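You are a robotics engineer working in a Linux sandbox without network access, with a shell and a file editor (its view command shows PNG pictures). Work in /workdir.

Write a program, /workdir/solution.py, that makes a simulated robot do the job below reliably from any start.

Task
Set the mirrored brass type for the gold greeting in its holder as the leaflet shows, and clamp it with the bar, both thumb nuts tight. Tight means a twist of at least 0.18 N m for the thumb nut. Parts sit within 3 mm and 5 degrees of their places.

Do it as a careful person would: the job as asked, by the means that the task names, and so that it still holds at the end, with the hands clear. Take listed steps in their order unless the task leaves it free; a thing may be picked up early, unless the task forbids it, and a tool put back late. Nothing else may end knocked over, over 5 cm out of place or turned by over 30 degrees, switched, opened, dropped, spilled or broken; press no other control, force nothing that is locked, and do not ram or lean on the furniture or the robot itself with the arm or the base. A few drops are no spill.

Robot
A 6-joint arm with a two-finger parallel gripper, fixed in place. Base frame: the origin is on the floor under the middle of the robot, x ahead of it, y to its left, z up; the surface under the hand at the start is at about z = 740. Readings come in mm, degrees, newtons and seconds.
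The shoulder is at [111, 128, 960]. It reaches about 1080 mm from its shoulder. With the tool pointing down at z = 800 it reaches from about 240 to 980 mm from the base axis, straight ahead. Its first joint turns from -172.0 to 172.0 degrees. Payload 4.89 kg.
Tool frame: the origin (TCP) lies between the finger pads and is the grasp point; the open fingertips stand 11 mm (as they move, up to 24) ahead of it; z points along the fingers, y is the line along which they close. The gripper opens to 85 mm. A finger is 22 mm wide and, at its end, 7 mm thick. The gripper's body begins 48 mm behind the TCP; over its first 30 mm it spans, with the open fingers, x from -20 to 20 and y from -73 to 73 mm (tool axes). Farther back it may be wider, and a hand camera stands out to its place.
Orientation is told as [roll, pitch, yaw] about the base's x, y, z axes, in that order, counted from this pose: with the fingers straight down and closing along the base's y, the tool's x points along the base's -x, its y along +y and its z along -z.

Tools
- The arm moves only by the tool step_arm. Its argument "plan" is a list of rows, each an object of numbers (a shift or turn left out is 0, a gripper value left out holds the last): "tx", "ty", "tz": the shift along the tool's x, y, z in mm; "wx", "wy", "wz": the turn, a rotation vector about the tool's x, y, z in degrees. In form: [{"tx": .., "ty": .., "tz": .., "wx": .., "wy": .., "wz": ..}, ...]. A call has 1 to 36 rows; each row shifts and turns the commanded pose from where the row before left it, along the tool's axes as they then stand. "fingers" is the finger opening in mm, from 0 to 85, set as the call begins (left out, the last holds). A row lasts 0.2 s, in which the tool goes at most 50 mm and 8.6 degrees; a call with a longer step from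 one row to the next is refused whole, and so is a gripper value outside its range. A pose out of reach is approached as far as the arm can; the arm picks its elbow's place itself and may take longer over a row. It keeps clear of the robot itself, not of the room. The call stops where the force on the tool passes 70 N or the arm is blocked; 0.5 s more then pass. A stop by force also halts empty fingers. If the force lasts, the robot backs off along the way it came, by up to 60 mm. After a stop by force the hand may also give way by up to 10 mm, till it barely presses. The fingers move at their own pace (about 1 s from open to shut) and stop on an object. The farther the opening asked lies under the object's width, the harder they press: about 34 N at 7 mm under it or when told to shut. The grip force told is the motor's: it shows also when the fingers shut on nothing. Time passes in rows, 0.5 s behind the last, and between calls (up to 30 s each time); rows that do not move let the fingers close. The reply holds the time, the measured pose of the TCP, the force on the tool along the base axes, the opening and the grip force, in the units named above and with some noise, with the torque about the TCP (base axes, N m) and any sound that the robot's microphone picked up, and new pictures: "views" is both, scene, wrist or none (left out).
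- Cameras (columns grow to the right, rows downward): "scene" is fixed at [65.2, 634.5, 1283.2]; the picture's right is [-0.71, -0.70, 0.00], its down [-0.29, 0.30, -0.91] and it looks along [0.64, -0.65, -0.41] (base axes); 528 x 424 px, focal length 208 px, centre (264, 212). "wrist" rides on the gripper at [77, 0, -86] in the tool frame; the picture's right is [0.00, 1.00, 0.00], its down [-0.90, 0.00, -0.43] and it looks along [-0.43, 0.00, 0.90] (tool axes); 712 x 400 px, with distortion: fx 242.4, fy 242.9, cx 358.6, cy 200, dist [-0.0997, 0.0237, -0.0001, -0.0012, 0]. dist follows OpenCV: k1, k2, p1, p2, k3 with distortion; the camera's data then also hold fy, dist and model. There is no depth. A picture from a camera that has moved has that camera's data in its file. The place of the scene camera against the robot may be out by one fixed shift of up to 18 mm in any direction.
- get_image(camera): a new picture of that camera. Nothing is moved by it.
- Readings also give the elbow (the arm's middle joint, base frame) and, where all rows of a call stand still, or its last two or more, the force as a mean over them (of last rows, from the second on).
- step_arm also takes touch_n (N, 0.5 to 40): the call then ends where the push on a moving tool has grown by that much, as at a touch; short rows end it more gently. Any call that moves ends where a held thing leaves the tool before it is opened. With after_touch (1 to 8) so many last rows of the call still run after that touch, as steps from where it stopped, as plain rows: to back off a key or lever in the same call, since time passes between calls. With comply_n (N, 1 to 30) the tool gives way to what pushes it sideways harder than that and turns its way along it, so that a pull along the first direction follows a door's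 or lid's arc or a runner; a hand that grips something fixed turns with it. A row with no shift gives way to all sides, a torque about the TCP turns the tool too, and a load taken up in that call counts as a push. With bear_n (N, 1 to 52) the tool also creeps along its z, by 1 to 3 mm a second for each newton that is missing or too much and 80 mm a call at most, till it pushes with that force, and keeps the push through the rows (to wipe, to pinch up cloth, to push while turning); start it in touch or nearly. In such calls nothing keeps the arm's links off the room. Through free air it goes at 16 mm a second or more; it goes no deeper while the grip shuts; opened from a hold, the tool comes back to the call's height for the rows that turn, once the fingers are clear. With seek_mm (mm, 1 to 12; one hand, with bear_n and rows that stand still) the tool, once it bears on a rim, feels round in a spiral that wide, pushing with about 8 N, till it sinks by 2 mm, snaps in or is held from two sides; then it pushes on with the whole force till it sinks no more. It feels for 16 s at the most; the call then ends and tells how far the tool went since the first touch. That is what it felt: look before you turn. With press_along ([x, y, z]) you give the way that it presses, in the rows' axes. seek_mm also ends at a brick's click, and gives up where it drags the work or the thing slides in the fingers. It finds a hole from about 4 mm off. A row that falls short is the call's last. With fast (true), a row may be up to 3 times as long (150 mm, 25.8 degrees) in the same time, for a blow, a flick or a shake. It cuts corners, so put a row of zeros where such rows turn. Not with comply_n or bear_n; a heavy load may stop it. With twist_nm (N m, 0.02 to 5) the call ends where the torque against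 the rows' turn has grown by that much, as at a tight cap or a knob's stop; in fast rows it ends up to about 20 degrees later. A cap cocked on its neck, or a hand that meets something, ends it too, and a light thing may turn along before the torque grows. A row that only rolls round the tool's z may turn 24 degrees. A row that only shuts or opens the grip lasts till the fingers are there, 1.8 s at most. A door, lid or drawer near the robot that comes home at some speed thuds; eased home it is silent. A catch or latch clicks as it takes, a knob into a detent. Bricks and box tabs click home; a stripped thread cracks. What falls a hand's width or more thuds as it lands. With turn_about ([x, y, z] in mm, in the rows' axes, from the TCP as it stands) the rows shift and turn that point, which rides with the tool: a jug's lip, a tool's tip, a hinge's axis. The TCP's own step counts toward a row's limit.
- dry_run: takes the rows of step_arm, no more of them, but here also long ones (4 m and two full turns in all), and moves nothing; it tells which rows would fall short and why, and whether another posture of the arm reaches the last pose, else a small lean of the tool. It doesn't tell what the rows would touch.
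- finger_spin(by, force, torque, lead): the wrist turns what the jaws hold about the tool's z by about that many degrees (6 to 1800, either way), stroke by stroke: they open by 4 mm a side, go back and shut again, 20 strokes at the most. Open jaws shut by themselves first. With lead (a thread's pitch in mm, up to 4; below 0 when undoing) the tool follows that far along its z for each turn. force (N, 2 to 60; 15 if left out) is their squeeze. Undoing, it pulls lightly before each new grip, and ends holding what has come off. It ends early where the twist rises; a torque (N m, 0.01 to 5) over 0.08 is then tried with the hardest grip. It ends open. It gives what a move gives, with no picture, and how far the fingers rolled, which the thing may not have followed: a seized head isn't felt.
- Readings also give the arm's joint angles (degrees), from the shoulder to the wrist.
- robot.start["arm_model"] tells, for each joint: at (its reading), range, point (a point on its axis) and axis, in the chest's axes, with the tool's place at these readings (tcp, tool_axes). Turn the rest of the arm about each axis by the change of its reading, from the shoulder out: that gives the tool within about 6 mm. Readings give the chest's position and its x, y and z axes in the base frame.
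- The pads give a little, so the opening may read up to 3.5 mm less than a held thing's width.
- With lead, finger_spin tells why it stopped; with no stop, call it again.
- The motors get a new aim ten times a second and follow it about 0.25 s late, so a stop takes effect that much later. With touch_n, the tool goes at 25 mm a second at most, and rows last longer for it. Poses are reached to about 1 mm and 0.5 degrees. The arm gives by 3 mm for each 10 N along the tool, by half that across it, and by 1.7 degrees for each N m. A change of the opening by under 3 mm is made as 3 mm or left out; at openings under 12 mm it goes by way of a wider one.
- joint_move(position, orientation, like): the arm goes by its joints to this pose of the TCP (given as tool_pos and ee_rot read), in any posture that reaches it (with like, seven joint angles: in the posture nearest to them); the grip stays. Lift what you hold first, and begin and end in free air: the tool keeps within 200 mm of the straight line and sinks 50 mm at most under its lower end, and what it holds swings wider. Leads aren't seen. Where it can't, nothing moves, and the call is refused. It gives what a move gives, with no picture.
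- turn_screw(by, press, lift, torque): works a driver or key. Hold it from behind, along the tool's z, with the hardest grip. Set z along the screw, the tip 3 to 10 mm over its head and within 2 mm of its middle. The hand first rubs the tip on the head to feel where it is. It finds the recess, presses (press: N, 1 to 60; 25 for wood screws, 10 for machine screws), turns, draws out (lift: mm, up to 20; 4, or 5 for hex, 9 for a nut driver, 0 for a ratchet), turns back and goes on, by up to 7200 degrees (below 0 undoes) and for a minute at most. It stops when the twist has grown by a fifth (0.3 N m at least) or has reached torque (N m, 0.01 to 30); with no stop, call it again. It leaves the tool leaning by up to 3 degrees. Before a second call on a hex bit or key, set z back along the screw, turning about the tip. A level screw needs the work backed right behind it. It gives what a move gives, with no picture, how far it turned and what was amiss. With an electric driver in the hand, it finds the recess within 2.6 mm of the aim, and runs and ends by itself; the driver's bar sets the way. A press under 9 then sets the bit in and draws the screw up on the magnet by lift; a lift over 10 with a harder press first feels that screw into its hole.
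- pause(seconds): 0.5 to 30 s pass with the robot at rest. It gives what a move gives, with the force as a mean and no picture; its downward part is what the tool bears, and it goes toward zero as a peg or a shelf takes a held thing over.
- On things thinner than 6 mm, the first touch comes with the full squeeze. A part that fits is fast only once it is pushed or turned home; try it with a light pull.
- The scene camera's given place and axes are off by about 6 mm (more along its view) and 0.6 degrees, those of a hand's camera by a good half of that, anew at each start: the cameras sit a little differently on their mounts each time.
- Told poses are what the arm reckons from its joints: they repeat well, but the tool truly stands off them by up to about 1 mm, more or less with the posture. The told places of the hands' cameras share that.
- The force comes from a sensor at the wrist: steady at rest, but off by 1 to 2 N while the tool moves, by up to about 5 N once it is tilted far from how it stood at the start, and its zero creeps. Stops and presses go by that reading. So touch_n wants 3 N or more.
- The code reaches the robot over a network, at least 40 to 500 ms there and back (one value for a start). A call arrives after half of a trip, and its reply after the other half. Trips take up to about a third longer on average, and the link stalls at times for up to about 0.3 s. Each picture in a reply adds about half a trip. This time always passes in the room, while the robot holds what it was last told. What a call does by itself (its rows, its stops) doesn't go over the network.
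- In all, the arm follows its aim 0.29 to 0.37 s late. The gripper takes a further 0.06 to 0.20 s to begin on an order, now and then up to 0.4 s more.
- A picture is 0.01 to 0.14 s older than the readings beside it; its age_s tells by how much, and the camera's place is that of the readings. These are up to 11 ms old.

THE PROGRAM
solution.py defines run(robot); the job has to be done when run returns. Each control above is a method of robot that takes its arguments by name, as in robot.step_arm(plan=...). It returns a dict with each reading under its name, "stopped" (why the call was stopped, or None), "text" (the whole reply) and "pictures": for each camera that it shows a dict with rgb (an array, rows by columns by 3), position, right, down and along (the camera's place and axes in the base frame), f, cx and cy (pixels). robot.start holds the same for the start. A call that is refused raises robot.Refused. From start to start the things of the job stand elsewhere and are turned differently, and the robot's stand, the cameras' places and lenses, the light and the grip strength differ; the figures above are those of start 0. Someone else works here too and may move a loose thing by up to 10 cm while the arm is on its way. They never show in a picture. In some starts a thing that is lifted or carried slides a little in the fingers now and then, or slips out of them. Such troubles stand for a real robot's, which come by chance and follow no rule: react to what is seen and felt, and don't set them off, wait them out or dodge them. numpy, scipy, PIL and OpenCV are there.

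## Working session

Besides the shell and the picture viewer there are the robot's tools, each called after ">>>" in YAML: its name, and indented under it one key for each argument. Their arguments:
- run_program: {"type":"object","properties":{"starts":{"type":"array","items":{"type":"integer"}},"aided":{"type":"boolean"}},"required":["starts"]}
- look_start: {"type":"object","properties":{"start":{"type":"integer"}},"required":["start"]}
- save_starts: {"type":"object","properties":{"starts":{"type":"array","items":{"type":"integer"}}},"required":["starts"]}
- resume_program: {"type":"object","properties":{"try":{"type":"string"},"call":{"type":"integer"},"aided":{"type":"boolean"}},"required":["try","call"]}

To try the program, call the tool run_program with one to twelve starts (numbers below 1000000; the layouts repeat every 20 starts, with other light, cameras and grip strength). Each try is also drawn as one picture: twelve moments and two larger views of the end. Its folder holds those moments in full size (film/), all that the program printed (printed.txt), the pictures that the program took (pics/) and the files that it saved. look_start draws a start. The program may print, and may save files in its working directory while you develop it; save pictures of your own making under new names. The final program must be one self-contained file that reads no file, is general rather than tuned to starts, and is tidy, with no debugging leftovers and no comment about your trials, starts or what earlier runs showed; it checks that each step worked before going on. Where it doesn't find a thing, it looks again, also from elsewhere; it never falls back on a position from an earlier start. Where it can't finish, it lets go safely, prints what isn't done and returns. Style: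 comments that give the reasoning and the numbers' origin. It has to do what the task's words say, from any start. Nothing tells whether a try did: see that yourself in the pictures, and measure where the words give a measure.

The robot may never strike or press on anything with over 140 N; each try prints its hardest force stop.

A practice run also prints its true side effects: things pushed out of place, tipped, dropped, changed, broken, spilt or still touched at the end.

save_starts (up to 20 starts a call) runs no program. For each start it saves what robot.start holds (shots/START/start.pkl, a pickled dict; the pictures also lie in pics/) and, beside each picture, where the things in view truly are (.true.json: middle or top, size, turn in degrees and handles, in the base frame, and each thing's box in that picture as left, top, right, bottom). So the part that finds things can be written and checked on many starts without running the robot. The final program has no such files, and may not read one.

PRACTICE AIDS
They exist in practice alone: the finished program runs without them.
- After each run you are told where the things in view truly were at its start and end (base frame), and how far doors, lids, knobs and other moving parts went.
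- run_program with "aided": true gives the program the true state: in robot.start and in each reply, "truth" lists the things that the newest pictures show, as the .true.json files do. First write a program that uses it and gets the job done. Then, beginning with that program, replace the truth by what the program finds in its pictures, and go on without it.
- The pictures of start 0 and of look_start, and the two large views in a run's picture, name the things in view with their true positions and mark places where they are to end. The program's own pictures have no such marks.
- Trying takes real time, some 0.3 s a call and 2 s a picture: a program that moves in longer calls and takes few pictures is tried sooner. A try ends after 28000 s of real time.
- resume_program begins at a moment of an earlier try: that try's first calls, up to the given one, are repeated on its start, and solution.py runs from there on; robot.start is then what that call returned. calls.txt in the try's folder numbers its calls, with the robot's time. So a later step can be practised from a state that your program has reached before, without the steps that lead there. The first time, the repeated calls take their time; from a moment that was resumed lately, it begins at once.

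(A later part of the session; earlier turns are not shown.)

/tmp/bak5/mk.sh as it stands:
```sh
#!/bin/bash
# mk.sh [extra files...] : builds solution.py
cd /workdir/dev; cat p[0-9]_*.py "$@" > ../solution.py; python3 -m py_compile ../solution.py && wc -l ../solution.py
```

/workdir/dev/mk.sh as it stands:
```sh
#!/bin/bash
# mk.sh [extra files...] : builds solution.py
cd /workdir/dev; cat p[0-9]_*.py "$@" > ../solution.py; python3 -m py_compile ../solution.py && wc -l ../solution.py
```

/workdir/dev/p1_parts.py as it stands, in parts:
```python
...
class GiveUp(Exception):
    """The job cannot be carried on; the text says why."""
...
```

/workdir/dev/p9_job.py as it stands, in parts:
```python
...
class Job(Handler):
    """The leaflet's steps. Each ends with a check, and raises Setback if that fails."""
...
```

>>> run_program:
  starts: [312,313,314,315,316,317,318,319,320,321,322,323]

```text
start 312: the program ran to its end; ended at 1054 s after 285 calls; force stops 0; side effects: none; picture: runs/048_start312/film.png
truly, at the start (base frame, mm): type holder middle [553.0, -429.0, 760.0], turned 163.0 degrees; brass star block middle [516.0, -205.0, 763.0], turned -97.0 degrees; letter w block middle [529.0, -85.0, 763.0], turned -97.0 degrees; letter i block middle [678.0, -223.0, 763.0], turned -97.0 degrees; letter t block middle [597.0, -214.0, 763.0], turned -97.0 degrees; letter h block middle [685.0, -164.0, 763.0], turned -97.0 degrees; letter l block middle [611.0, -95.0, 763.0], turned -97.0 degrees; letter o block middle [604.0, -154.0, 763.0], turned -97.0 degrees; letter v block middle [536.0, -26.0, 763.0], turned -97.0 degrees; letter e block middle [692.0, -104.0, 763.0], turned -97.0 degrees; brass heart block middle [522.0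, -145.0, 763.0], turned -97.0 degrees; clamp bar middle [606.0, -617.0, 764.0], turned -3.0 degrees; thumb nut middle [697.0, -660.0, 755.0], turned -47.0 degrees; thumb nut middle [654.0, -563.0, 751.0], turned -169.0 degrees; type board middle [607.0, -125.0, 746.0], turned -97.0 degrees; letter k block middle [618.0, -35.0, 763.0], turned -97.0 degrees
truly, at the end (base frame, mm): type holder middle [553.0, -430.0, 760.0], turned 163.0 degrees; brass star block middle [496.0, -435.0, 768.0], turned 163.0 degrees; letter w block middle [525.0, -444.0, 768.0], turned 163.0 degrees; letter i block middle [549.0, -451.0, 768.0], turned 163.0 degrees; letter t block middle [569.0, -457.0, 768.0], turned 163.0 degrees; letter h block middle [595.0, -466.0, 768.0], turned 163.0 degrees; letter l block middle [507.0, -391.0, 768.0], turned 163.0 degrees; letter o block middle [531.0, -399.0, 768.0], turned 163.0 degrees; letter v block middle [558.0, -407.0, 768.0], turned 163.0 degrees; letter e block middle [581.0, -415.0, 768.0], turned 163.0 degrees; brass heart block middle [607.0, -423.0, 768.0], turned 163.0 degrees; clamp bar middle [553.0, -429.0, 765.0], turned -17.0 degrees; thumb nut middle [453.0, -398.0, 776.0], turned -1.0 degrees; thumb nut middle [653.0, -461.0, 776.0], turned 135.0 degrees; clamp board middle [605.0, -647.0, 749.0], turned -93.0 degrees; leaflet middle [868.0, -429.0, 873.0], turned -92.0 degrees
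Setback: the I stops 3 mm above its place
The type is set and clamped, both nuts tight.

start 313: the program ran to its end; ended at 1117 s after 301 calls; force stops 0; side effects: none; picture: runs/048_start313/film.png
truly, at the start (base frame, mm): type holder middle [608.0, 310.0, 760.0], turned -40.0 degrees; brass star block middle [455.0, 420.0, 763.0], turned -41.0 degrees; letter w block middle [365.0, 499.0, 763.0], turned -41.0 degrees; letter i block middle [563.0, 544.0, 763.0], turned -41.0 degrees; letter t block middle [509.0, 482.0, 763.0], turned -41.0 degrees; letter h block middle [518.0, 583.0, 763.0], turned -41.0 degrees; letter l block middle [419.0, 561.0, 763.0], turned -41.0 degrees; letter o block middle [464.0, 521.0, 763.0], turned -41.0 degrees; letter v block middle [320.0, 538.0, 763.0], turned -41.0 degrees; letter e block middle [473.0, 623.0, 763.0], turned -41.0 degrees; brass heart block middle [410.0, 460.0, 763.0], turned -41.0 degrees; clamp bar middle [800.0, 196.0, 764.0], turned 45.0 degrees; thumb nut middle [824.0, 295.0, 752.0], turned 146.0 degrees; thumb nut middle [849.0, 337.0, 746.0], turned 145.0 degrees; letter k block middle [374.0, 600.0, 763.0], turned -41.0 degrees; type board middle [441.0, 541.0, 746.0], turned -41.0 degrees
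truly, at the end (base frame, mm): type holder middle [608.0, 310.0, 760.0], turned -40.0 degrees; brass star block middle [553.0, 327.0, 768.0], turned 140.0 degrees; letter w block middle [576.0, 307.0, 768.0], turned 140.0 degrees; letter i block middle [596.0, 291.0, 768.0], turned 140.0 degrees; letter t block middle [611.0, 278.0, 768.0], turned 140.0 degrees; letter h block middle [632.0, 260.0, 768.0], turned 140.0 degrees; letter l block middle [581.0, 363.0, 768.0], turned 140.0 degrees; letter o block middle [599.0, 346.0, 768.0], turned 140.0 degrees; letter v block middle [621.0, 328.0, 768.0], turned 140.0 degrees; letter e block middle [640.0, 312.0, 768.0], turned 140.0 degrees; brass heart block middle [660.0, 295.0, 768.0], turned 140.0 degrees; clamp bar middle [609.0, 310.0, 765.0], turned -40.0 degrees; thumb nut middle [528.0, 378.0, 776.0], turned -120.0 degrees; thumb nut middle [688.0, 242.0, 776.0], turned 76.0 degrees; clamp board middle [821.0, 175.0, 749.0], turned -45.0 degrees; leaflet middle [821.0, 558.0, 873.0], turned -45.0 degrees
Setback: stopped in row 18: the held thing left the tool; the commanded pose is now the measured one
The type is set and clamped, both nuts tight.

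start 314: the program ran to its end; ended at 1050 s after 290 calls; force stops 0; side effects: none; picture: runs/048_start314/film.png
truly, at the start (base frame, mm): type holder middle [557.0, -288.0, 760.0], turned -2.0 degrees; brass star block middle [514.0, -149.0, 763.0], turned -81.0 degrees; letter w block middle [495.0, -31.0, 763.0], turned -81.0 degrees; letter i block middle [676.0, -123.0, 763.0], turned -81.0 degrees; letter t block middle [595.0, -136.0, 763.0], turned -81.0 degrees; letter h block middle [667.0, -64.0, 763.0], turned -81.0 degrees; letter l block middle [576.0, -18.0, 763.0], turned -81.0 degrees; letter o block middle [586.0, -77.0, 763.0], turned -81.0 degrees; letter v block middle [486.0, 29.0, 763.0], turned -81.0 degrees; letter e block middle [657.0, -5.0, 763.0], turned -81.0 degrees; brass heart block middle [505.0, -90.0, 763.0], turned -81.0 degrees; clamp bar middle [625.0, -565.0, 764.0], turned -6.0 degrees; thumb nut middle [705.0, -529.0, 755.0], turned -130.0 degrees; letter k block middle [567.0, 42.0, 763.0], turned -81.0 degrees; letter a block middle [648.0, 55.0, 763.0], turned -81.0 degrees; orange t-shirt middle [521.0, 368.0, 776.0], its own corners (two of the hem, then the upper outer ends) [[525.0, 289.0, 745.0], [517.0, 361.0, 745.0], [619.0, 417.0, 745.0], [444.0, 313.0, 745.0]], the middle of its top edge [543.0, 452.0, 749.0], 20% lying open
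truly, at the end (base frame, mm): type holder middle [557.0, -288.0, 760.0], turned -2.0 degrees; brass star block middle [611.0, -267.0, 768.0], turned -2.0 degrees; letter w block middle [580.0, -266.0, 768.0], turned -2.0 degrees; letter i block middle [555.0, -266.0, 768.0], turned -2.0 degrees; letter t block middle [534.0, -265.0, 768.0], turned -2.0 degrees; letter h block middle [507.0, -264.0, 768.0], turned -2.0 degrees; letter l block middle [611.0, -312.0, 768.0], turned -2.0 degrees; letter o block middle [586.0, -311.0, 768.0], turned -2.0 degrees; letter v block middle [558.0, -310.0, 768.0], turned -2.0 degrees; letter e block middle [533.0, -309.0, 768.0], turned -2.0 degrees; brass heart block middle [507.0, -308.0, 768.0], turned -2.0 degrees; clamp bar middle [557.0, -288.0, 765.0], turned -2.0 degrees; thumb nut middle [662.0, -291.0, 776.0], turned -142.0 degrees; thumb nut middle [452.0, -284.0, 776.0], turned -155.0 degrees; type board middle [581.0, -47.0, 746.0], turned -81.0 degrees; leaflet middle [874.0, -400.0, 873.0], turned -91.0 degrees
The type is set and clamped, both nuts tight.

start 315: the program ran to its end; ended at 1114 s after 307 calls; force stops 0; side effects: none; picture: runs/048_start315/film.png
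truly, at the start (base frame, mm): type holder middle [582.0, -219.0, 760.0], turned -26.0 degrees; brass star block middle [548.0, -30.0, 763.0], turned -78.0 degrees; letter w block middle [523.0, 87.0, 763.0], turned -78.0 degrees; letter i block middle [709.0, 4.0, 763.0], turned -78.0 degrees; letter t block middle [629.0, -13.0, 763.0], turned -78.0 degrees; letter h block middle [696.0, 63.0, 763.0], turned -78.0 degrees; letter l block middle [479.0, 210.0, 756.0], turned 113.0 degrees; letter o block middle [616.0, 46.0, 763.0], turned -78.0 degrees; letter v block middle [511.0, 146.0, 763.0], turned -78.0 degrees; letter e block middle [684.0, 121.0, 763.0], turned -78.0 degrees; brass heart block middle [536.0, 28.0, 763.0], turned -78.0 degrees; clamp bar middle [625.0, -431.0, 764.0], turned -2.0 degrees; thumb nut middle [719.0, -507.0, 755.0], turned -6.0 degrees; thumb nut middle [624.0, -492.0, 755.0], turned 74.0 degrees; type board middle [610.0, 75.0, 746.0], turned -78.0 degrees; letter k block middle [591.0, 163.0, 763.0], turned -78.0 degrees
truly, at the end (base frame, mm): type holder middle [582.0, -219.0, 760.0], turned -26.0 degrees; brass star block middle [524.0, -215.0, 768.0], turned 154.0 degrees; letter w block middle [552.0, -229.0, 768.0], turned 154.0 degrees; letter i block middle [575.0, -240.0, 768.0], turned 154.0 degrees; letter t block middle [593.0, -249.0, 768.0], turned 154.0 degrees; letter h block middle [617.0, -260.0, 768.0], turned 154.0 degrees; letter l block middle [542.0, -174.0, 768.0], turned 154.0 degrees; letter o block middle [565.0, -185.0, 768.0], turned -26.0 degrees; letter v block middle [590.0, -197.0, 768.0], turned 154.0 degrees; letter e block middle [612.0, -208.0, 768.0], turned 154.0 degrees;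 brass heart block middle [636.0, -220.0, 768.0], turned 154.0 degrees; clamp bar middle [582.0, -218.0, 765.0], turned -26.0 degrees; thumb nut middle [676.0, -265.0, 776.0], turned -112.0 degrees; thumb nut middle [488.0, -173.0, 776.0], turned 114.0 degrees; leaflet middle [870.0, -210.0, 873.0], turned -90.0 degrees; clamp board middle [624.0, -461.0, 749.0], turned -92.0 degrees
Setback: stopped in row 7: the held thing left the tool; the commanded pose is now the measured one
Setback: stopped in row 4: the held thing left the tool; the commanded pose is now the measured one
Setback: stopped in row 13: the held thing left the tool; the commanded pose is now the measured one
The type is set and clamped, both nuts tight.

start 316: the program ran to its end; ended at 1183 s after 279 calls; force stops 0; side effects: none; picture: runs/048_start316/film.png
truly, at the start (base frame, mm): type holder middle [737.0, 303.0, 760.0], turned 40.0 degrees; brass star block middle [559.0, 360.0, 763.0], turned -53.0 degrees; letter w block middle [486.0, 456.0, 763.0], turned -53.0 degrees; letter i block middle [690.0, 460.0, 763.0], turned -53.0 degrees; letter t block middle [624.0, 410.0, 763.0], turned -53.0 degrees; letter h block middle [653.0, 507.0, 763.0], turned -53.0 degrees; letter l block middle [552.0, 505.0, 763.0], turned -53.0 degrees; letter o block middle [588.0, 458.0, 763.0], turned -53.0 degrees; letter v block middle [450.0, 504.0, 763.0], turned -53.0 degrees; letter e block middle [617.0, 555.0, 763.0], turned -53.0 degrees; brass heart block middle [523.0, 408.0, 763.0], turned -53.0 degrees; clamp bar middle [944.0, 140.0, 764.0], turned 43.0 degrees; thumb nut middle [892.0, 39.0, 755.0], turned -46.0 degrees; thumb nut middle [1044.0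, 153.0, 755.0], turned 55.0 degrees
truly, at the end (base frame, mm): type holder middle [737.0, 303.0, 760.0], turned 40.0 degrees; brass star block middle [763.0, 354.0, 768.0], turned 40.0 degrees; letter w block middle [740.0, 335.0, 768.0], turned 40.0 degrees; letter i block middle [720.0, 318.0, 768.0], turned 40.0 degrees; letter t block middle [705.0, 305.0, 768.0], turned 40.0 degrees; letter h block middle [684.0, 288.0, 768.0], turned 40.0 degrees; letter l block middle [794.0, 321.0, 768.0], turned 40.0 degrees; letter o block middle [774.0, 305.0, 768.0], turned 40.0 degrees; letter v block middle [753.0, 287.0, 768.0], turned 40.0 degrees; letter e block middle [734.0, 271.0, 768.0], turned 40.0 degrees; brass heart block middle [713.0, 254.0, 768.0], turned 40.0 degrees; clamp bar middle [738.0, 303.0, 765.0], turned 40.0 degrees; thumb nut middle [817.0, 371.0, 776.0], turned -3.0 degrees; thumb nut middle [656.0, 236.0, 776.0], turned -45.0 degrees; leaflet middle [951.0, 487.0, 873.0], turned -45.0 degrees; type board middle [570.0, 482.0, 746.0], turned -53.0 degrees
The type is set and clamped, both nuts tight.

start 317: the program ran to its end; ended at 1060 s after 287 calls; force stops 0; side effects: none; picture: runs/048_start317/film.png
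truly, at the start (base frame, mm): type holder middle [682.0, 314.0, 760.0], turned -25.0 degrees; brass star block middle [470.0, 393.0, 763.0], turned -45.0 degrees; letter w block middle [385.0, 479.0, 763.0], turned -45.0 degrees; letter i block middle [586.0, 509.0, 763.0], turned -45.0 degrees; letter t block middle [528.0, 451.0, 763.0], turned -45.0 degrees; letter h block middle [544.0, 551.0, 763.0], turned -45.0 degrees; letter l block middle [444.0, 536.0, 763.0], turned -45.0 degrees; letter o block middle [486.0, 494.0, 763.0], turned -45.0 degrees; letter v block middle [343.0, 521.0, 763.0], turned -45.0 degrees; letter e block middle [502.0, 594.0, 763.0], turned -45.0 degrees; brass heart block middle [428.0, 436.0, 763.0], turned -45.0 degrees; clamp bar middle [831.0, 173.0, 764.0], turned 45.0 degrees; thumb nut middle [876.0, 90.0, 755.0], turned 54.0 degrees; type board middle [465.0, 515.0, 746.0], turned -45.0 degrees; letter k block middle [401.0, 579.0, 763.0], turned -45.0 degrees; letter a block middle [460.0, 637.0, 763.0], turned -45.0 degrees
truly, at the end (base frame, mm): type holder middle [682.0, 314.0, 760.0], turned -25.0 degrees; brass star block middle [624.0, 316.0, 768.0], turned 155.0 degrees; letter w block middle [652.0, 303.0, 768.0], turned 155.0 degrees; letter i block middle [675.0, 293.0, 768.0], turned 155.0 degrees; letter t block middle [694.0, 284.0, 768.0], turned 155.0 degrees; letter h block middle [719.0, 273.0, 768.0], turned 155.0 degrees; letter l block middle [641.0, 358.0, 768.0], turned 155.0 degrees; letter o block middle [664.0, 347.0, 768.0], turned 155.0 degrees; letter v block middle [689.0, 336.0, 768.0], turned 155.0 degrees; letter e block middle [712.0, 325.0, 768.0], turned 155.0 degrees; brass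 heart block middle [736.0, 314.0, 768.0], turned 155.0 degrees; clamp bar middle [682.0, 315.0, 765.0], turned -25.0 degrees; thumb nut middle [778.0, 271.0, 776.0], turned 178.0 degrees; thumb nut middle [587.0, 358.0, 776.0], turned 95.0 degrees; leaflet middle [814.0, 547.0, 873.0], turned -48.0 degrees; clamp board middle [852.0, 152.0, 749.0], turned -45.0 degrees
Setback: stopped in row 3: the held thing left the tool; the commanded pose is now the measured one
The type is set and clamped, both nuts tight.

start 318: the program ran to its end; ended at 980 s after 261 calls; force stops 0; side effects: none; picture: runs/048_start318/film.png
truly, at the start (base frame, mm): type holder middle [594.0, -308.0, 760.0], turned 110.0 degrees; brass star block middle [499.0, -92.0, 763.0], turned -98.0 degrees; letter w block middle [516.0, 27.0, 763.0], turned -98.0 degrees; letter i block middle [661.0, -115.0, 763.0], turned -98.0 degrees; letter t block middle [580.0, -104.0, 763.0], turned -98.0 degrees; letter h block middle [670.0, -56.0, 763.0], turned -98.0 degrees; letter l block middle [597.0, 15.0, 763.0], turned -98.0 degrees; letter o block middle [589.0, -44.0, 763.0], turned -98.0 degrees; letter v block middle [525.0, 86.0, 763.0], turned -98.0 degrees; letter e block middle [678.0, 3.0, 763.0], turned -98.0 degrees; brass heart block middle [508.0, -33.0, 763.0], turned -98.0 degrees; clamp bar middle [610.0, -515.0, 764.0], turned 1.0 degrees; thumb nut middle [576.0, -618.0, 755.0], turned 119.0 degrees; thumb nut middle [671.0, -605.0, 755.0], turned 12.0 degrees; letter k block middle [606.0, 74.0, 763.0], turned -98.0 degrees; orange t-shirt middle [521.0, 418.0, 776.0], its own corners (two of the hem, then the upper outer ends) [[525.0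, 339.0, 745.0], [517.0, 411.0, 745.0], [619.0, 467.0, 745.0], [444.0, 363.0, 745.0]], the middle of its top edge [543.0, 502.0, 749.0], 20% lying open
truly, at the end (base frame, mm): type holder middle [594.0, -308.0, 760.0], turned 110.0 degrees; brass star block middle [555.0, -266.0, 768.0], turned 110.0 degrees; letter w block middle [565.0, -295.0, 768.0], turned 110.0 degrees; letter i block middle [574.0, -319.0, 768.0], turned 110.0 degrees; letter t block middle [581.0, -338.0, 768.0], turned 110.0 degrees; letter h block middle [591.0, -363.0, 768.0], turned 110.0 degrees; letter l block middle [596.0, -249.0, 768.0], turned 110.0 degrees; letter o block middle [605.0, -272.0, 768.0], turned 110.0 degrees; letter v block middle [614.0, -299.0, 768.0], turned 110.0 degrees; letter e block middle [623.0, -322.0, 768.0], turned 110.0 degrees; brass heart block middle [632.0, -347.0, 768.0], turned 110.0 degrees; clamp bar middle [595.0, -309.0, 765.0], turned -70.0 degrees; thumb nut middle [558.0, -210.0, 776.0], turned 126.0 degrees; thumb nut middle [631.0, -407.0, 776.0], turned -99.0 degrees; leaflet middle [862.0, -308.0, 873.0], turned -87.0 degrees; clamp board middle [611.0, -545.0, 749.0], turned -89.0 degrees
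The type is set and clamped, both nuts tight.

start 319: the program ran to its end; ended at 1186 s after 289 calls; force stops 0; side effects: none; picture: runs/048_start319/film.png
truly, at the start (base frame, mm): type holder middle [714.0, 191.0, 760.0], turned -91.0 degrees; brass star block middle [560.0, 324.0, 763.0], turned -35.0 degrees; letter w block middle [462.0, 394.0, 763.0], turned -35.0 degrees; letter i block middle [655.0, 458.0, 763.0], turned -35.0 degrees; letter t block middle [608.0, 391.0, 763.0], turned -35.0 degrees; letter h block middle [606.0, 492.0, 763.0], turned -35.0 degrees; letter l block middle [510.0, 460.0, 763.0], turned -35.0 degrees; letter o block middle [444.0, 567.0, 756.0], turned 147.0 degrees; letter v block middle [414.0, 428.0, 763.0], turned -35.0 degrees; letter e block middle [558.0, 527.0, 763.0], turned -35.0 degrees; brass heart block middle [511.0, 359.0, 763.0], turned -35.0 degrees; clamp bar middle [906.0, 104.0, 764.0], turned 49.0 degrees; thumb nut middle [942.0, 62.0, 755.0], turned 41.0 degrees; thumb nut middle [948.0, 215.0, 755.0], turned 83.0 degrees; orange t-shirt middle [179.0, 699.0, 776.0], its own corners (two of the hem, then the upper outer ends) [[238.0, 646.0, 745.0], [181.0, 692.0, 745.0], [213.0, 804.0, 745.0], [163.0, 606.0, 745.0]], the middle of its top edge [135.0, 775.0, 749.0], 20% lying open; letter k block middle [461.0, 495.0, 763.0], turned -35.0 degrees
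truly, at the end (base frame, mm): type holder middle [714.0, 191.0, 760.0], turned -91.0 degrees; brass star block middle [692.0, 244.0, 768.0], turned 89.0 degrees; letter w block middle [692.0, 214.0, 768.0], turned 89.0 degrees; letter i block middle [692.0, 188.0, 768.0], turned 89.0 degrees; letter t block middle [691.0, 168.0, 768.0], turned 89.0 degrees; letter h block middle [691.0, 141.0, 768.0], turned 89.0 degrees; letter l block middle [737.0, 246.0, 768.0], turned 89.0 degrees; letter o block middle [737.0, 221.0, 768.0], turned -91.0 degrees; letter v block middle [736.0, 193.0, 768.0], turned 89.0 degrees; letter e block middle [736.0, 167.0, 768.0], turned 89.0 degrees; brass heart block middle [735.0, 141.0, 768.0], turned 89.0 degrees; clamp bar middle [715.0, 191.0, 765.0], turned 89.0 degrees; thumb nut middle [715.0, 296.0, 776.0], turned 72.0 degrees; thumb nut middle [712.0, 86.0, 776.0], turned -39.0 degrees; clamp board middle [929.0, 84.0, 749.0], turned -41.0 degrees; leaflet middle [941.0, 427.0, 873.0], turned -44.0 degrees
The type is set and clamped, both nuts tight.

start 320: the program ran to its end; ended at 618 s after 194 calls; force stops 0; side effects: none; picture: runs/048_start320/film.png
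truly, at the start (base frame, mm): type holder middle [686.0, 180.0, 760.0], turned 17.0 degrees; brass star block middle [510.0, 228.0, 756.0], turned -132.0 degrees; letter w block middle [441.0, 377.0, 763.0], turned -45.0 degrees; letter i block middle [434.0, 304.0, 756.0], turned 43.0 degrees; letter t block middle [583.0, 350.0, 763.0], turned -45.0 degrees; letter h block middle [599.0, 450.0, 763.0], turned -45.0 degrees; letter l block middle [499.0, 435.0, 763.0], turned -45.0 degrees; letter o block middle [541.0, 392.0, 763.0], turned -45.0 degrees; letter v block middle [398.0, 419.0, 763.0], turned -45.0 degrees; letter e block middle [556.0, 493.0, 763.0], turned -45.0 degrees; brass heart block middle [483.0, 334.0, 763.0], turned -45.0 degrees; clamp bar middle [874.0, 49.0, 764.0], turned 44.0 degrees; thumb nut middle [883.0, 135.0, 751.0], turned -102.0 degrees; thumb nut middle [1034.0, 71.0, 752.0], turned 170.0 degrees
truly, at the end (base frame, mm): type holder middle [686.0, 180.0, 760.0], turned 17.0 degrees; brass star block middle [725.0, -170.0, 756.0], turned 180.0 degrees; letter w block middle [441.0, 377.0, 763.0], turned -45.0 degrees; letter i block middle [434.0, 304.0, 756.0], turned 43.0 degrees; letter t block middle [583.0, 350.0, 763.0], turned -45.0 degrees; letter h block middle [599.0, 450.0, 763.0], turned -45.0 degrees; letter l block middle [499.0, 435.0, 763.0], turned -45.0 degrees; letter o block middle [541.0, 392.0, 763.0], turned -45.0 degrees; letter v block middle [398.0, 419.0, 763.0], turned -45.0 degrees; letter e block middle [556.0, 493.0, 763.0], turned -45.0 degrees; brass heart block middle [483.0, 334.0, 763.0], turned -45.0 degrees; clamp bar middle [874.0, 49.0, 764.0], turned 44.0 degrees; thumb nut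 middle [883.0, 135.0, 751.0], turned -102.0 degrees; clamp board middle [894.0, 28.0, 749.0], turned -46.0 degrees
Setback: the star sat askew in the fingers
Setback: the star sat askew in the fingers
Setback: the star sat askew in the fingers
Setback: the star sat askew in the fingers
Setback: the star sat askew in the fingers
Setback: the star sat askew in the fingers
Setback: the star sat askew in the fingers
Setback: the star sat askew in the fingers
Setback: the star sat askew in the fingers
Setback: the star sat askew in the fingers
Cannot go on: the same step failed ten times
Not done: star not in place, W not in place, I not in place, T not in place, H not in place, L not in place, O not in place, V not in place, E not in place, heart not in place, bar not in place, first nut not in place, second nut not in place, first nut not tight, second nut not tight

start 321: the program ran to its end; ended at 1106 s after 285 calls; force stops 0; side effects: none; picture: runs/048_start321/film.png
truly, at the start (base frame, mm): type holder middle [666.0, 190.0, 760.0], turned 35.0 degrees; brass star block middle [505.0, 256.0, 763.0], turned -55.0 degrees; letter w block middle [436.0, 355.0, 763.0], turned -55.0 degrees; letter i block middle [639.0, 351.0, 763.0], turned -55.0 degrees; letter t block middle [572.0, 304.0, 763.0], turned -55.0 degrees; letter h block middle [605.0, 400.0, 763.0], turned -55.0 degrees; letter l block middle [503.0, 402.0, 763.0], turned -55.0 degrees; letter o block middle [538.0, 353.0, 763.0], turned -55.0 degrees; letter v block middle [402.0, 404.0, 763.0], turned -55.0 degrees; letter e block middle [570.0, 449.0, 763.0], turned -55.0 degrees; brass heart block middle [471.0, 306.0, 763.0], turned -55.0 degrees; clamp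 bar middle [862.0, 61.0, 764.0], turned 43.0 degrees; thumb nut middle [1020.0, 110.0, 746.0], turned 78.0 degrees; thumb nut middle [926.0, 197.0, 746.0], turned 139.0 degrees; type board middle [521.0, 377.0, 746.0], turned -55.0 degrees; letter k block middle [469.0, 451.0, 763.0], turned -55.0 degrees
truly, at the end (base frame, mm): type holder middle [666.0, 190.0, 760.0], turned 35.0 degrees; brass star block middle [697.0, 239.0, 768.0], turned 35.0 degrees; letter w block middle [672.0, 221.0, 768.0], turned 35.0 degrees; letter i block middle [651.0, 207.0, 768.0], turned 35.0 degrees; letter t block middle [634.0, 195.0, 768.0], turned 35.0 degrees; letter h block middle [612.0, 180.0, 768.0], turned 35.0 degrees; letter l block middle [724.0, 203.0, 768.0], turned 35.0 degrees; letter o block middle [704.0, 189.0, 768.0], turned 35.0 degrees; letter v block middle [681.0, 173.0, 768.0], turned 35.0 degrees; letter e block middle [660.0, 159.0, 768.0], turned 35.0 degrees; brass heart block middle [638.0, 143.0, 768.0], turned 35.0 degrees; clamp bar middle [666.0, 190.0, 765.0], turned 35.0 degrees; thumb nut middle [752.0, 250.0, 776.0], turned 70.0 degrees; thumb nut middle [580.0, 130.0, 776.0], turned 1.0 degrees; type board middle [521.0, 377.0, 746.0], turned -55.0 degrees; leaflet middle [905.0, 396.0, 873.0], turned -45.0 degrees
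Setback: the first nut is not in the fingers
The type is set and clamped, both nuts tight.

start 322: the program ran to its end; ended at 1037 s after 261 calls; force stops 0; side effects: none; picture: runs/048_start322/film.png
truly, at the start (base frame, mm): type holder middle [682.0, 309.0, 760.0], turned 75.0 degrees; brass star block middle [485.0, 430.0, 763.0], turned -45.0 degrees; letter w block middle [401.0, 516.0, 763.0], turned -45.0 degrees; letter i block middle [601.0, 546.0, 763.0], turned -45.0 degrees; letter t block middle [543.0, 488.0, 763.0], turned -45.0 degrees; letter h block middle [559.0, 589.0, 763.0], turned -45.0 degrees; letter l block middle [459.0, 573.0, 763.0], turned -45.0 degrees; letter o block middle [501.0, 531.0, 763.0], turned -45.0 degrees; letter v block middle [358.0, 558.0, 763.0], turned -45.0 degrees; letter e block middle [517.0, 631.0, 763.0], turned -45.0 degrees; brass heart block middle [443.0, 473.0, 763.0], turned -45.0 degrees; clamp bar middle [866.0, 209.0, 764.0], turned 45.0 degrees; thumb nut middle [883.0, 94.0, 755.0], turned 102.0 degrees; letter k block middle [416.0, 616.0, 763.0], turned -45.0 degrees; type board middle [480.0, 552.0, 746.0], turned -45.0 degrees; letter a block middle [475.0, 674.0, 763.0], turned -45.0 degrees
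truly, at the end (base frame, mm): type holder middle [682.0, 309.0, 760.0], turned 75.0 degrees; brass star block middle [675.0, 366.0, 768.0], turned 75.0 degrees; letter w block middle [667.0, 337.0, 768.0], turned 75.0 degrees; letter i block middle [660.0, 312.0, 768.0], turned 75.0 degrees; letter t block middle [655.0, 292.0, 768.0], turned 75.0 degrees; letter h block middle [648.0, 266.0, 768.0], turned 75.0 degrees; letter l block middle [719.0, 356.0, 768.0], turned 75.0 degrees; letter o block middle [712.0, 332.0, 768.0], turned 75.0 degrees; letter v block middle [705.0, 305.0, 768.0], turned 75.0 degrees; letter e block middle [698.0, 281.0, 768.0], turned 75.0 degrees; brass heart block middle [691.0, 256.0, 768.0], turned 75.0 degrees; clamp bar middle [683.0, 309.0, 765.0], turned 75.0 degrees; thumb nut middle [710.0, 410.0, 776.0], turned 131.0 degrees; thumb nut middle [655.0, 208.0, 776.0], turned -164.0 degrees; clamp board middle [887.0, 187.0, 749.0], turned -45.0 degrees; leaflet middle [875.0, 552.0, 873.0], turned -42.0 degrees
The type is set and clamped, both nuts tight.

start 323: the program ran to its end; ended at 1302 s after 365 calls; force stops 0; side effects: none; picture: runs/048_start323/film.png
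truly, at the start (base frame, mm): type holder middle [663.0, 270.0, 760.0], turned -149.0 degrees; brass star block middle [528.0, 351.0, 763.0], turned -39.0 degrees; letter w block middle [435.0, 427.0, 763.0], turned -39.0 degrees; letter i block middle [632.0, 479.0, 763.0], turned -39.0 degrees; letter t block middle [580.0, 415.0, 763.0], turned -39.0 degrees; letter h block middle [586.0, 517.0, 763.0], turned -39.0 degrees; letter l block middle [487.0, 491.0, 763.0], turned -39.0 degrees; letter o block middle [534.0, 453.0, 763.0], turned -39.0 degrees; letter v block middle [389.0, 465.0, 763.0], turned -39.0 degrees; letter e block middle [539.0, 554.0, 763.0], turned -39.0 degrees; brass heart block middle [482.0, 389.0, 763.0], turned -39.0 degrees; clamp bar middle [881.0, 133.0, 764.0], turned 46.0 degrees; thumb nut middle [1008.0, 132.0, 755.0], turned -34.0 degrees; thumb nut middle [971.0, 77.0, 755.0], turned 146.0 degrees; clamp board middle [903.0, 113.0, 749.0], turned -44.0 degrees
truly, at the end (base frame, mm): type holder middle [663.0, 270.0, 760.0], turned -149.0 degrees; brass star block middle [697.0, 317.0, 768.0], turned 31.0 degrees; letter w block middle [671.0, 301.0, 768.0], turned 31.0 degrees; letter i block middle [649.0, 288.0, 768.0], turned 31.0 degrees; letter t block middle [632.0, 277.0, 768.0], turned 31.0 degrees; letter h block middle [608.0, 263.0, 768.0], turned 31.0 degrees; letter l block middle [722.0, 280.0, 768.0], turned 31.0 degrees; letter o block middle [700.0, 267.0, 768.0], turned 31.0 degrees; letter v block middle [676.0, 252.0, 768.0], turned 31.0 degrees; letter e block middle [655.0, 239.0, 768.0], turned 31.0 degrees; brass heart block middle [632.0, 226.0, 768.0], turned 31.0 degrees; clamp bar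 middle [663.0, 269.0, 765.0], turned 31.0 degrees; thumb nut middle [573.0, 216.0, 776.0], turned 19.0 degrees; thumb nut middle [753.0, 324.0, 776.0], turned 142.0 degrees; type board middle [510.0, 472.0, 746.0], turned -39.0 degrees; leaflet middle [905.0, 466.0, 873.0], turned -45.0 degrees
Setback: stopped in row 4: the held thing left the tool; the commanded pose is now the measured one
Setback: stopped in row 3: the held thing left the tool; the commanded pose is now the measured one
Setback: the first nut is not in the fingers
Setback: stopped in row 5: the held thing left the tool; the commanded pose is now the measured one
The type is set and clamped, both nuts tight.
```

```bash
cd /workdir/runs/048_start320 && ls pics | head -100 | tr '\n' ' ' && sed -n 1,75p calls.txt | cut -c1-220
```

```text
000_scene.json 000_scene.png 000_wrist.json 000_wrist.png 001_wrist.json 001_wrist.png 002_wrist.json 002_wrist.png 004_wrist.json 004_wrist.png 005_wrist.json 005_wrist.png 007_wrist.json 007_wrist.png 008_wrist.json 008_wrist.png 010_wrist.json 010_wrist.png 011_wrist.json 011_wrist.png 013_wrist.json 013_wrist.png 014_wrist.json 014_wrist.png 016_wrist.json 016_wrist.png 017_wrist.json 017_wrist.png 019_wrist.json 019_wrist.png 021_wrist.json 021_wrist.png 022_wrist.json 022_wrist.png 024_wrist.json 024_wrist.png 026_wrist.json 026_wrist.png 027_wrist.json 027_wrist.png 029_wrist.json 029_wrist.png 031_wrist.json 031_wrist.png 039_wrist.json 039_wrist.png 047_wrist.json 047_wrist.png 050_wrist.json 050_wrist.png 051_wrist.json 051_wrist.png 053_wrist.json 053_wrist.png 054_wrist.json 054_wrist.png 056_wrist.json 056_wrist.png 064_wrist.json 064_wrist.png 070_wrist.json 070_wrist.png 074_wrist.json 074_wrist.png 075_wrist.json 075_wrist.png 076_wrist.json 076_wrist.png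 078_wrist.json 078_wrist.png 079_wrist.json 079_wrist.png 086_wrist.json 086_wrist.png 093_wrist.json 093_wrist.png 096_wrist.json 096_wrist.png 097_wrist.json 097_wrist.png 098_wrist.json 098_wrist.png 100_wrist.json 100_wrist.png 101_wrist.json 101_wrist.png 108_wrist.json 108_wrist.png 114_wrist.json 114_wrist.png 117_wrist.json 117_wrist.png 118_wrist.json 118_wrist.png 120_wrist.json 120_wrist.png 121_wrist.json 121_wrist.png 122_wrist.json 122_wrist.png 1 3.5 s step_arm
2 6.5 s step_arm
3 11.0 s step_arm
4 14.5 s step_arm
5 18.5 s step_arm
6 21.9 s step_arm
7 25.9 s step_arm
8 28.8 s step_arm
9 31.5 s step_arm
10 43.9 s step_arm
11 47.9 s step_arm
12 51.8 s step_arm
13 62.0 s step_arm
14 66.0 s step_arm
15 69.9 s step_arm
16 79.9 s step_arm
17 84.0 s step_arm
18 88.0 s step_arm
19 93.8 s step_arm
20 97.6 s step_arm
21 99.8 s step_arm
22 102.0 s step_arm
23 104.2 s step_arm
24 105.7 s step_arm
25 107.6 s step_arm
26 112.2 s step_arm
27 118.5 s step_arm
28 120.2 s step_arm
29 122.9 s step_arm
30 124.8 s step_arm
31 126.4 s step_arm
32 127.9 s step_arm
33 129.2 s step_arm
34 131.3 s step_arm
35 135.4 s step_arm
36 139.3 s step_arm
37 143.2 s step_arm
38 151.9 s step_arm
39 154.3 s step_arm
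40 156.4 s step_arm
41 158.8 s step_arm
42 160.3 s step_arm
43 162.2 s step_arm
44 167.6 s step_arm
45 173.5 s step_arm
46 175.2 s step_arm
47 177.8 s step_arm
48 179.5 s step_arm
49 181.2 s step_arm
50 182.6 s step_arm
51 183.9 s step_arm
52 186.1 s step_arm
53 190.1 s step_arm
54 194.0 s step_arm
55 198.0 s step_arm
56 206.4 s step_arm
57 208.7 s step_arm
58 210.8 s step_arm
59 213.0 s step_arm
60 214.5 s step_arm
61 216.4 s step_arm
62 221.8 s step_arm
63 228.0 s step_arm
64 229.7 s step_arm
65 232.5 s step_arm
66 234.4 s step_arm
67 236.1 s step_arm
68 237.5 s step_arm
69 238.8 s step_arm
70 240.9 s step_arm
71 245.0 s step_arm
72 248.9 s step_arm
73 252.9 s step_arm
74 261.8 s step_arm
75 264.1 s step_arm
```

View /workdir/runs/048_start320/film.png

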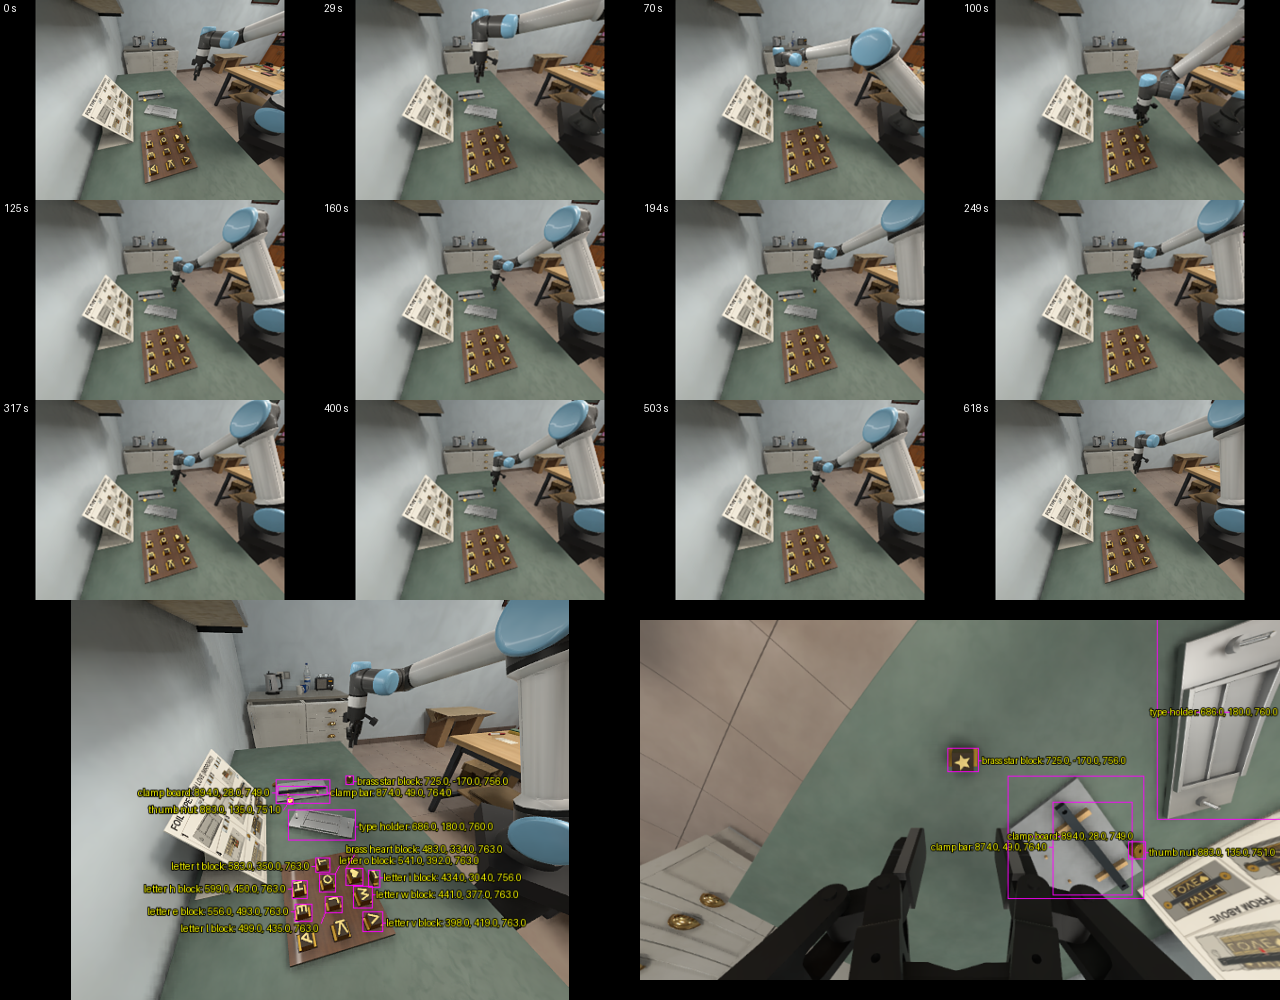

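```bash
cd /workdir/runs/048_start320 && python3 - <<'E'
from PIL import Image
ids=['021','022','024','026','027','029','039','047']
ims=[Image.open(f'pics/{i}_wrist.png') for i in ids]
W,H=ims[0].size
m=Image.new('RGB',(2*W,4*H))
for k,i in enumerate(ims): m.paste(i,((k%2)*W,(k//2)*H))
m.save('/tmp/m.png')
E
cat pics/026_wrist.json; ls
```

```text
{"position": [911.7, 62.9, 937.1], "right": [-0.0688, 0.9976, -0.0008], "down": [0.7494, 0.0522, 0.6601], "along": [0.6586, 0.0447, -0.7512], "f": 242.4, "cx": 358.6, "cy": 200.0, "fy": 242.9, "dist": [-0.0997, 0.0237, -0.0001, -0.0012, 0], "model": "radial", "age_s": 0.027}calls.txt
film
film.png
pics
printed.txt
solution.py
```

View /tmp/m.png

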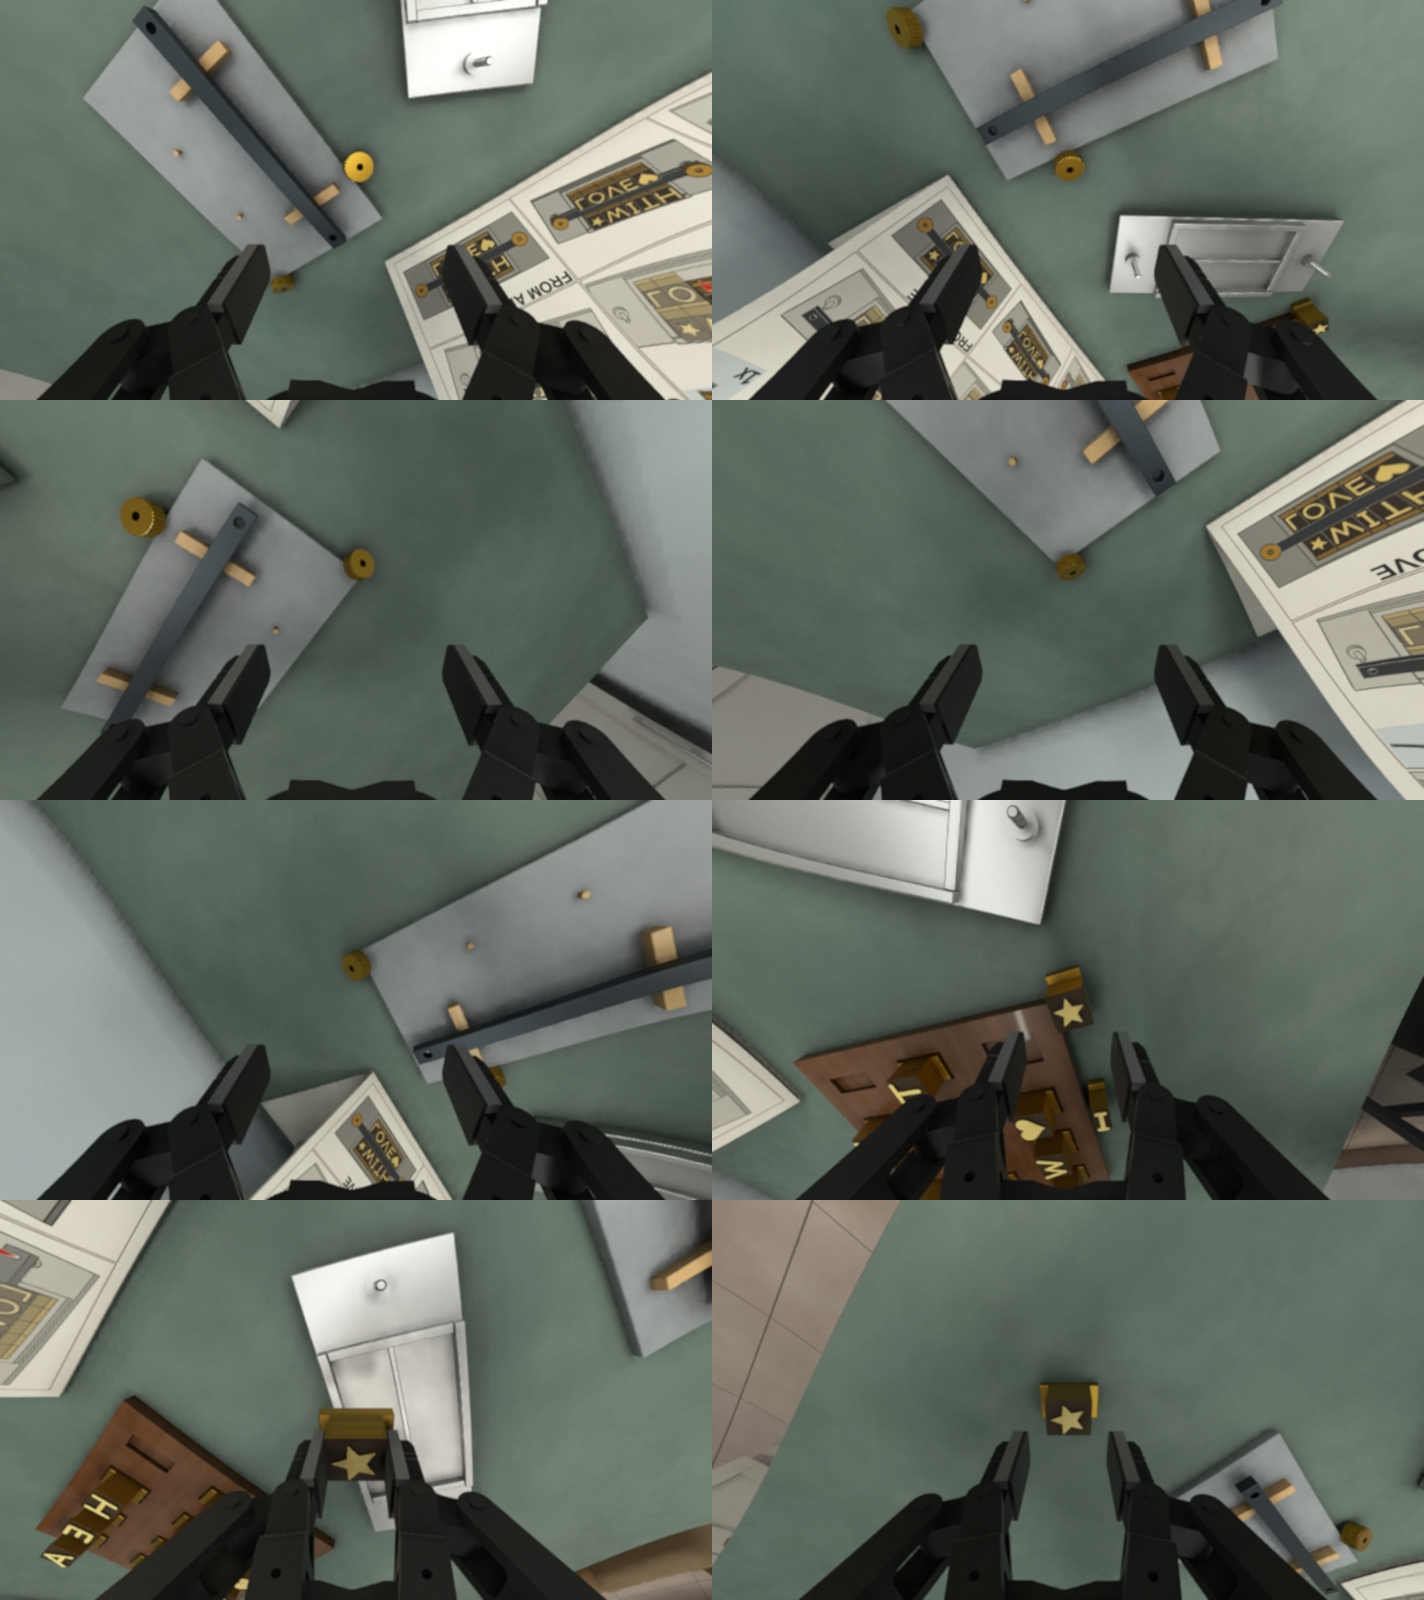

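```bash
cd /workdir/runs/048_start320 && cat pics/039_wrist.json; echo; cat pics/064_wrist.json; echo; cd /workdir/dev && cat > /tmp/stop.py <<'E'

_ps = Job.persist
def _persist(s, step):
    if getattr(s, '_n', 0) > 1: raise GiveUp('dev stop')
    return _ps(s, step)
_pd = Job.put_down
def _put(s):
    raise GiveUp('dev stop')
Job.put_down = _put
E
./mk.sh dbg.py /tmp/stop.py
```

```text
{"position": [786.8, 224.7, 923.2], "right": [0.0515, -0.9987, -0.0008], "down": [-0.9017, -0.0468, 0.43], "along": [-0.4294, -0.0214, -0.9029], "f": 242.4, "cx": 358.6, "cy": 200.0, "fy": 242.9, "dist": [-0.0997, 0.0237, -0.0001, -0.0012, 0], "model": "radial", "age_s": 0.042}
{"position": [802.2, 240.3, 924.4], "right": [0.2962, -0.9551, 0.0016], "down": [-0.8629, -0.2669, 0.4293], "along": [-0.4097, -0.1285, -0.9032], "f": 242.4, "cx": 358.6, "cy": 200.0, "fy": 242.9, "dist": [-0.0997, 0.0237, -0.0001, -0.0012, 0], "model": "radial", "age_s": 0.023}
2174 ../solution.py
```

>>> run_program:
  starts: [320]
  aided: true

```text
start 320: the program ran to its end; ended at 117 s after 26 calls; force stops 0; side effects: ft star is still touched; picture: runs/049_start320/film.png
truly, at the start (base frame, mm): type holder middle [686.0, 180.0, 760.0], turned 17.0 degrees; brass star block middle [510.0, 228.0, 756.0], turned -132.0 degrees; letter w block middle [441.0, 377.0, 763.0], turned -45.0 degrees; letter i block middle [434.0, 304.0, 756.0], turned 43.0 degrees; letter t block middle [583.0, 350.0, 763.0], turned -45.0 degrees; letter h block middle [599.0, 450.0, 763.0], turned -45.0 degrees; letter l block middle [499.0, 435.0, 763.0], turned -45.0 degrees; letter o block middle [541.0, 392.0, 763.0], turned -45.0 degrees; letter v block middle [398.0, 419.0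, 763.0], turned -45.0 degrees; letter e block middle [556.0, 493.0, 763.0], turned -45.0 degrees; brass heart block middle [483.0, 334.0, 763.0], turned -45.0 degrees; clamp bar middle [874.0, 49.0, 764.0], turned 44.0 degrees; thumb nut middle [883.0, 135.0, 751.0], turned -102.0 degrees; thumb nut middle [1034.0, 71.0, 752.0], turned 170.0 degrees
truly, at the end (base frame, mm): type holder middle [686.0, 180.0, 760.0], turned 17.0 degrees; brass star block middle [712.0, 220.0, 816.0], turned 3.0 degrees; letter w block middle [441.0, 377.0, 763.0], turned -45.0 degrees; letter i block middle [434.0, 304.0, 756.0], turned 43.0 degrees; letter t block middle [583.0, 350.0, 763.0], turned -45.0 degrees; letter h block middle [599.0, 450.0, 763.0], turned -45.0 degrees; letter l block middle [499.0, 435.0, 763.0], turned -45.0 degrees; letter o block middle [541.0, 392.0, 763.0], turned -45.0 degrees; letter v block middle [398.0, 419.0, 763.0], turned -45.0 degrees; letter e block middle [556.0, 493.0, 763.0], turned -45.0 degrees; brass heart block middle [483.0, 334.0, 763.0], turned -45.0 degrees; clamp bar middle [874.0, 49.0, 764.0], turned 44.0 degrees; thumb nut middle [883.0, 135.0, 751.0], turned -102.0 degrees; leaflet middle [910.0, 398.0, 873.0], turned -45.0 degrees; clamp board middle [894.0, 28.0, 749.0], turned -46.0 degrees; type board middle [520.0, 414.0, 746.0], turned -45.0 degrees
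[26] Cannot go on: dev stop
[26] The hand could not be brought clear: dev stop
[26] Not done: star not in place, W not in place, I not in place, T not in place, H not in place, L not in place, O not in place, V not in place, E not in place, heart not in place, bar not in place, first nut not in place, second nut not in place, first nut not tight, second nut not tight
```

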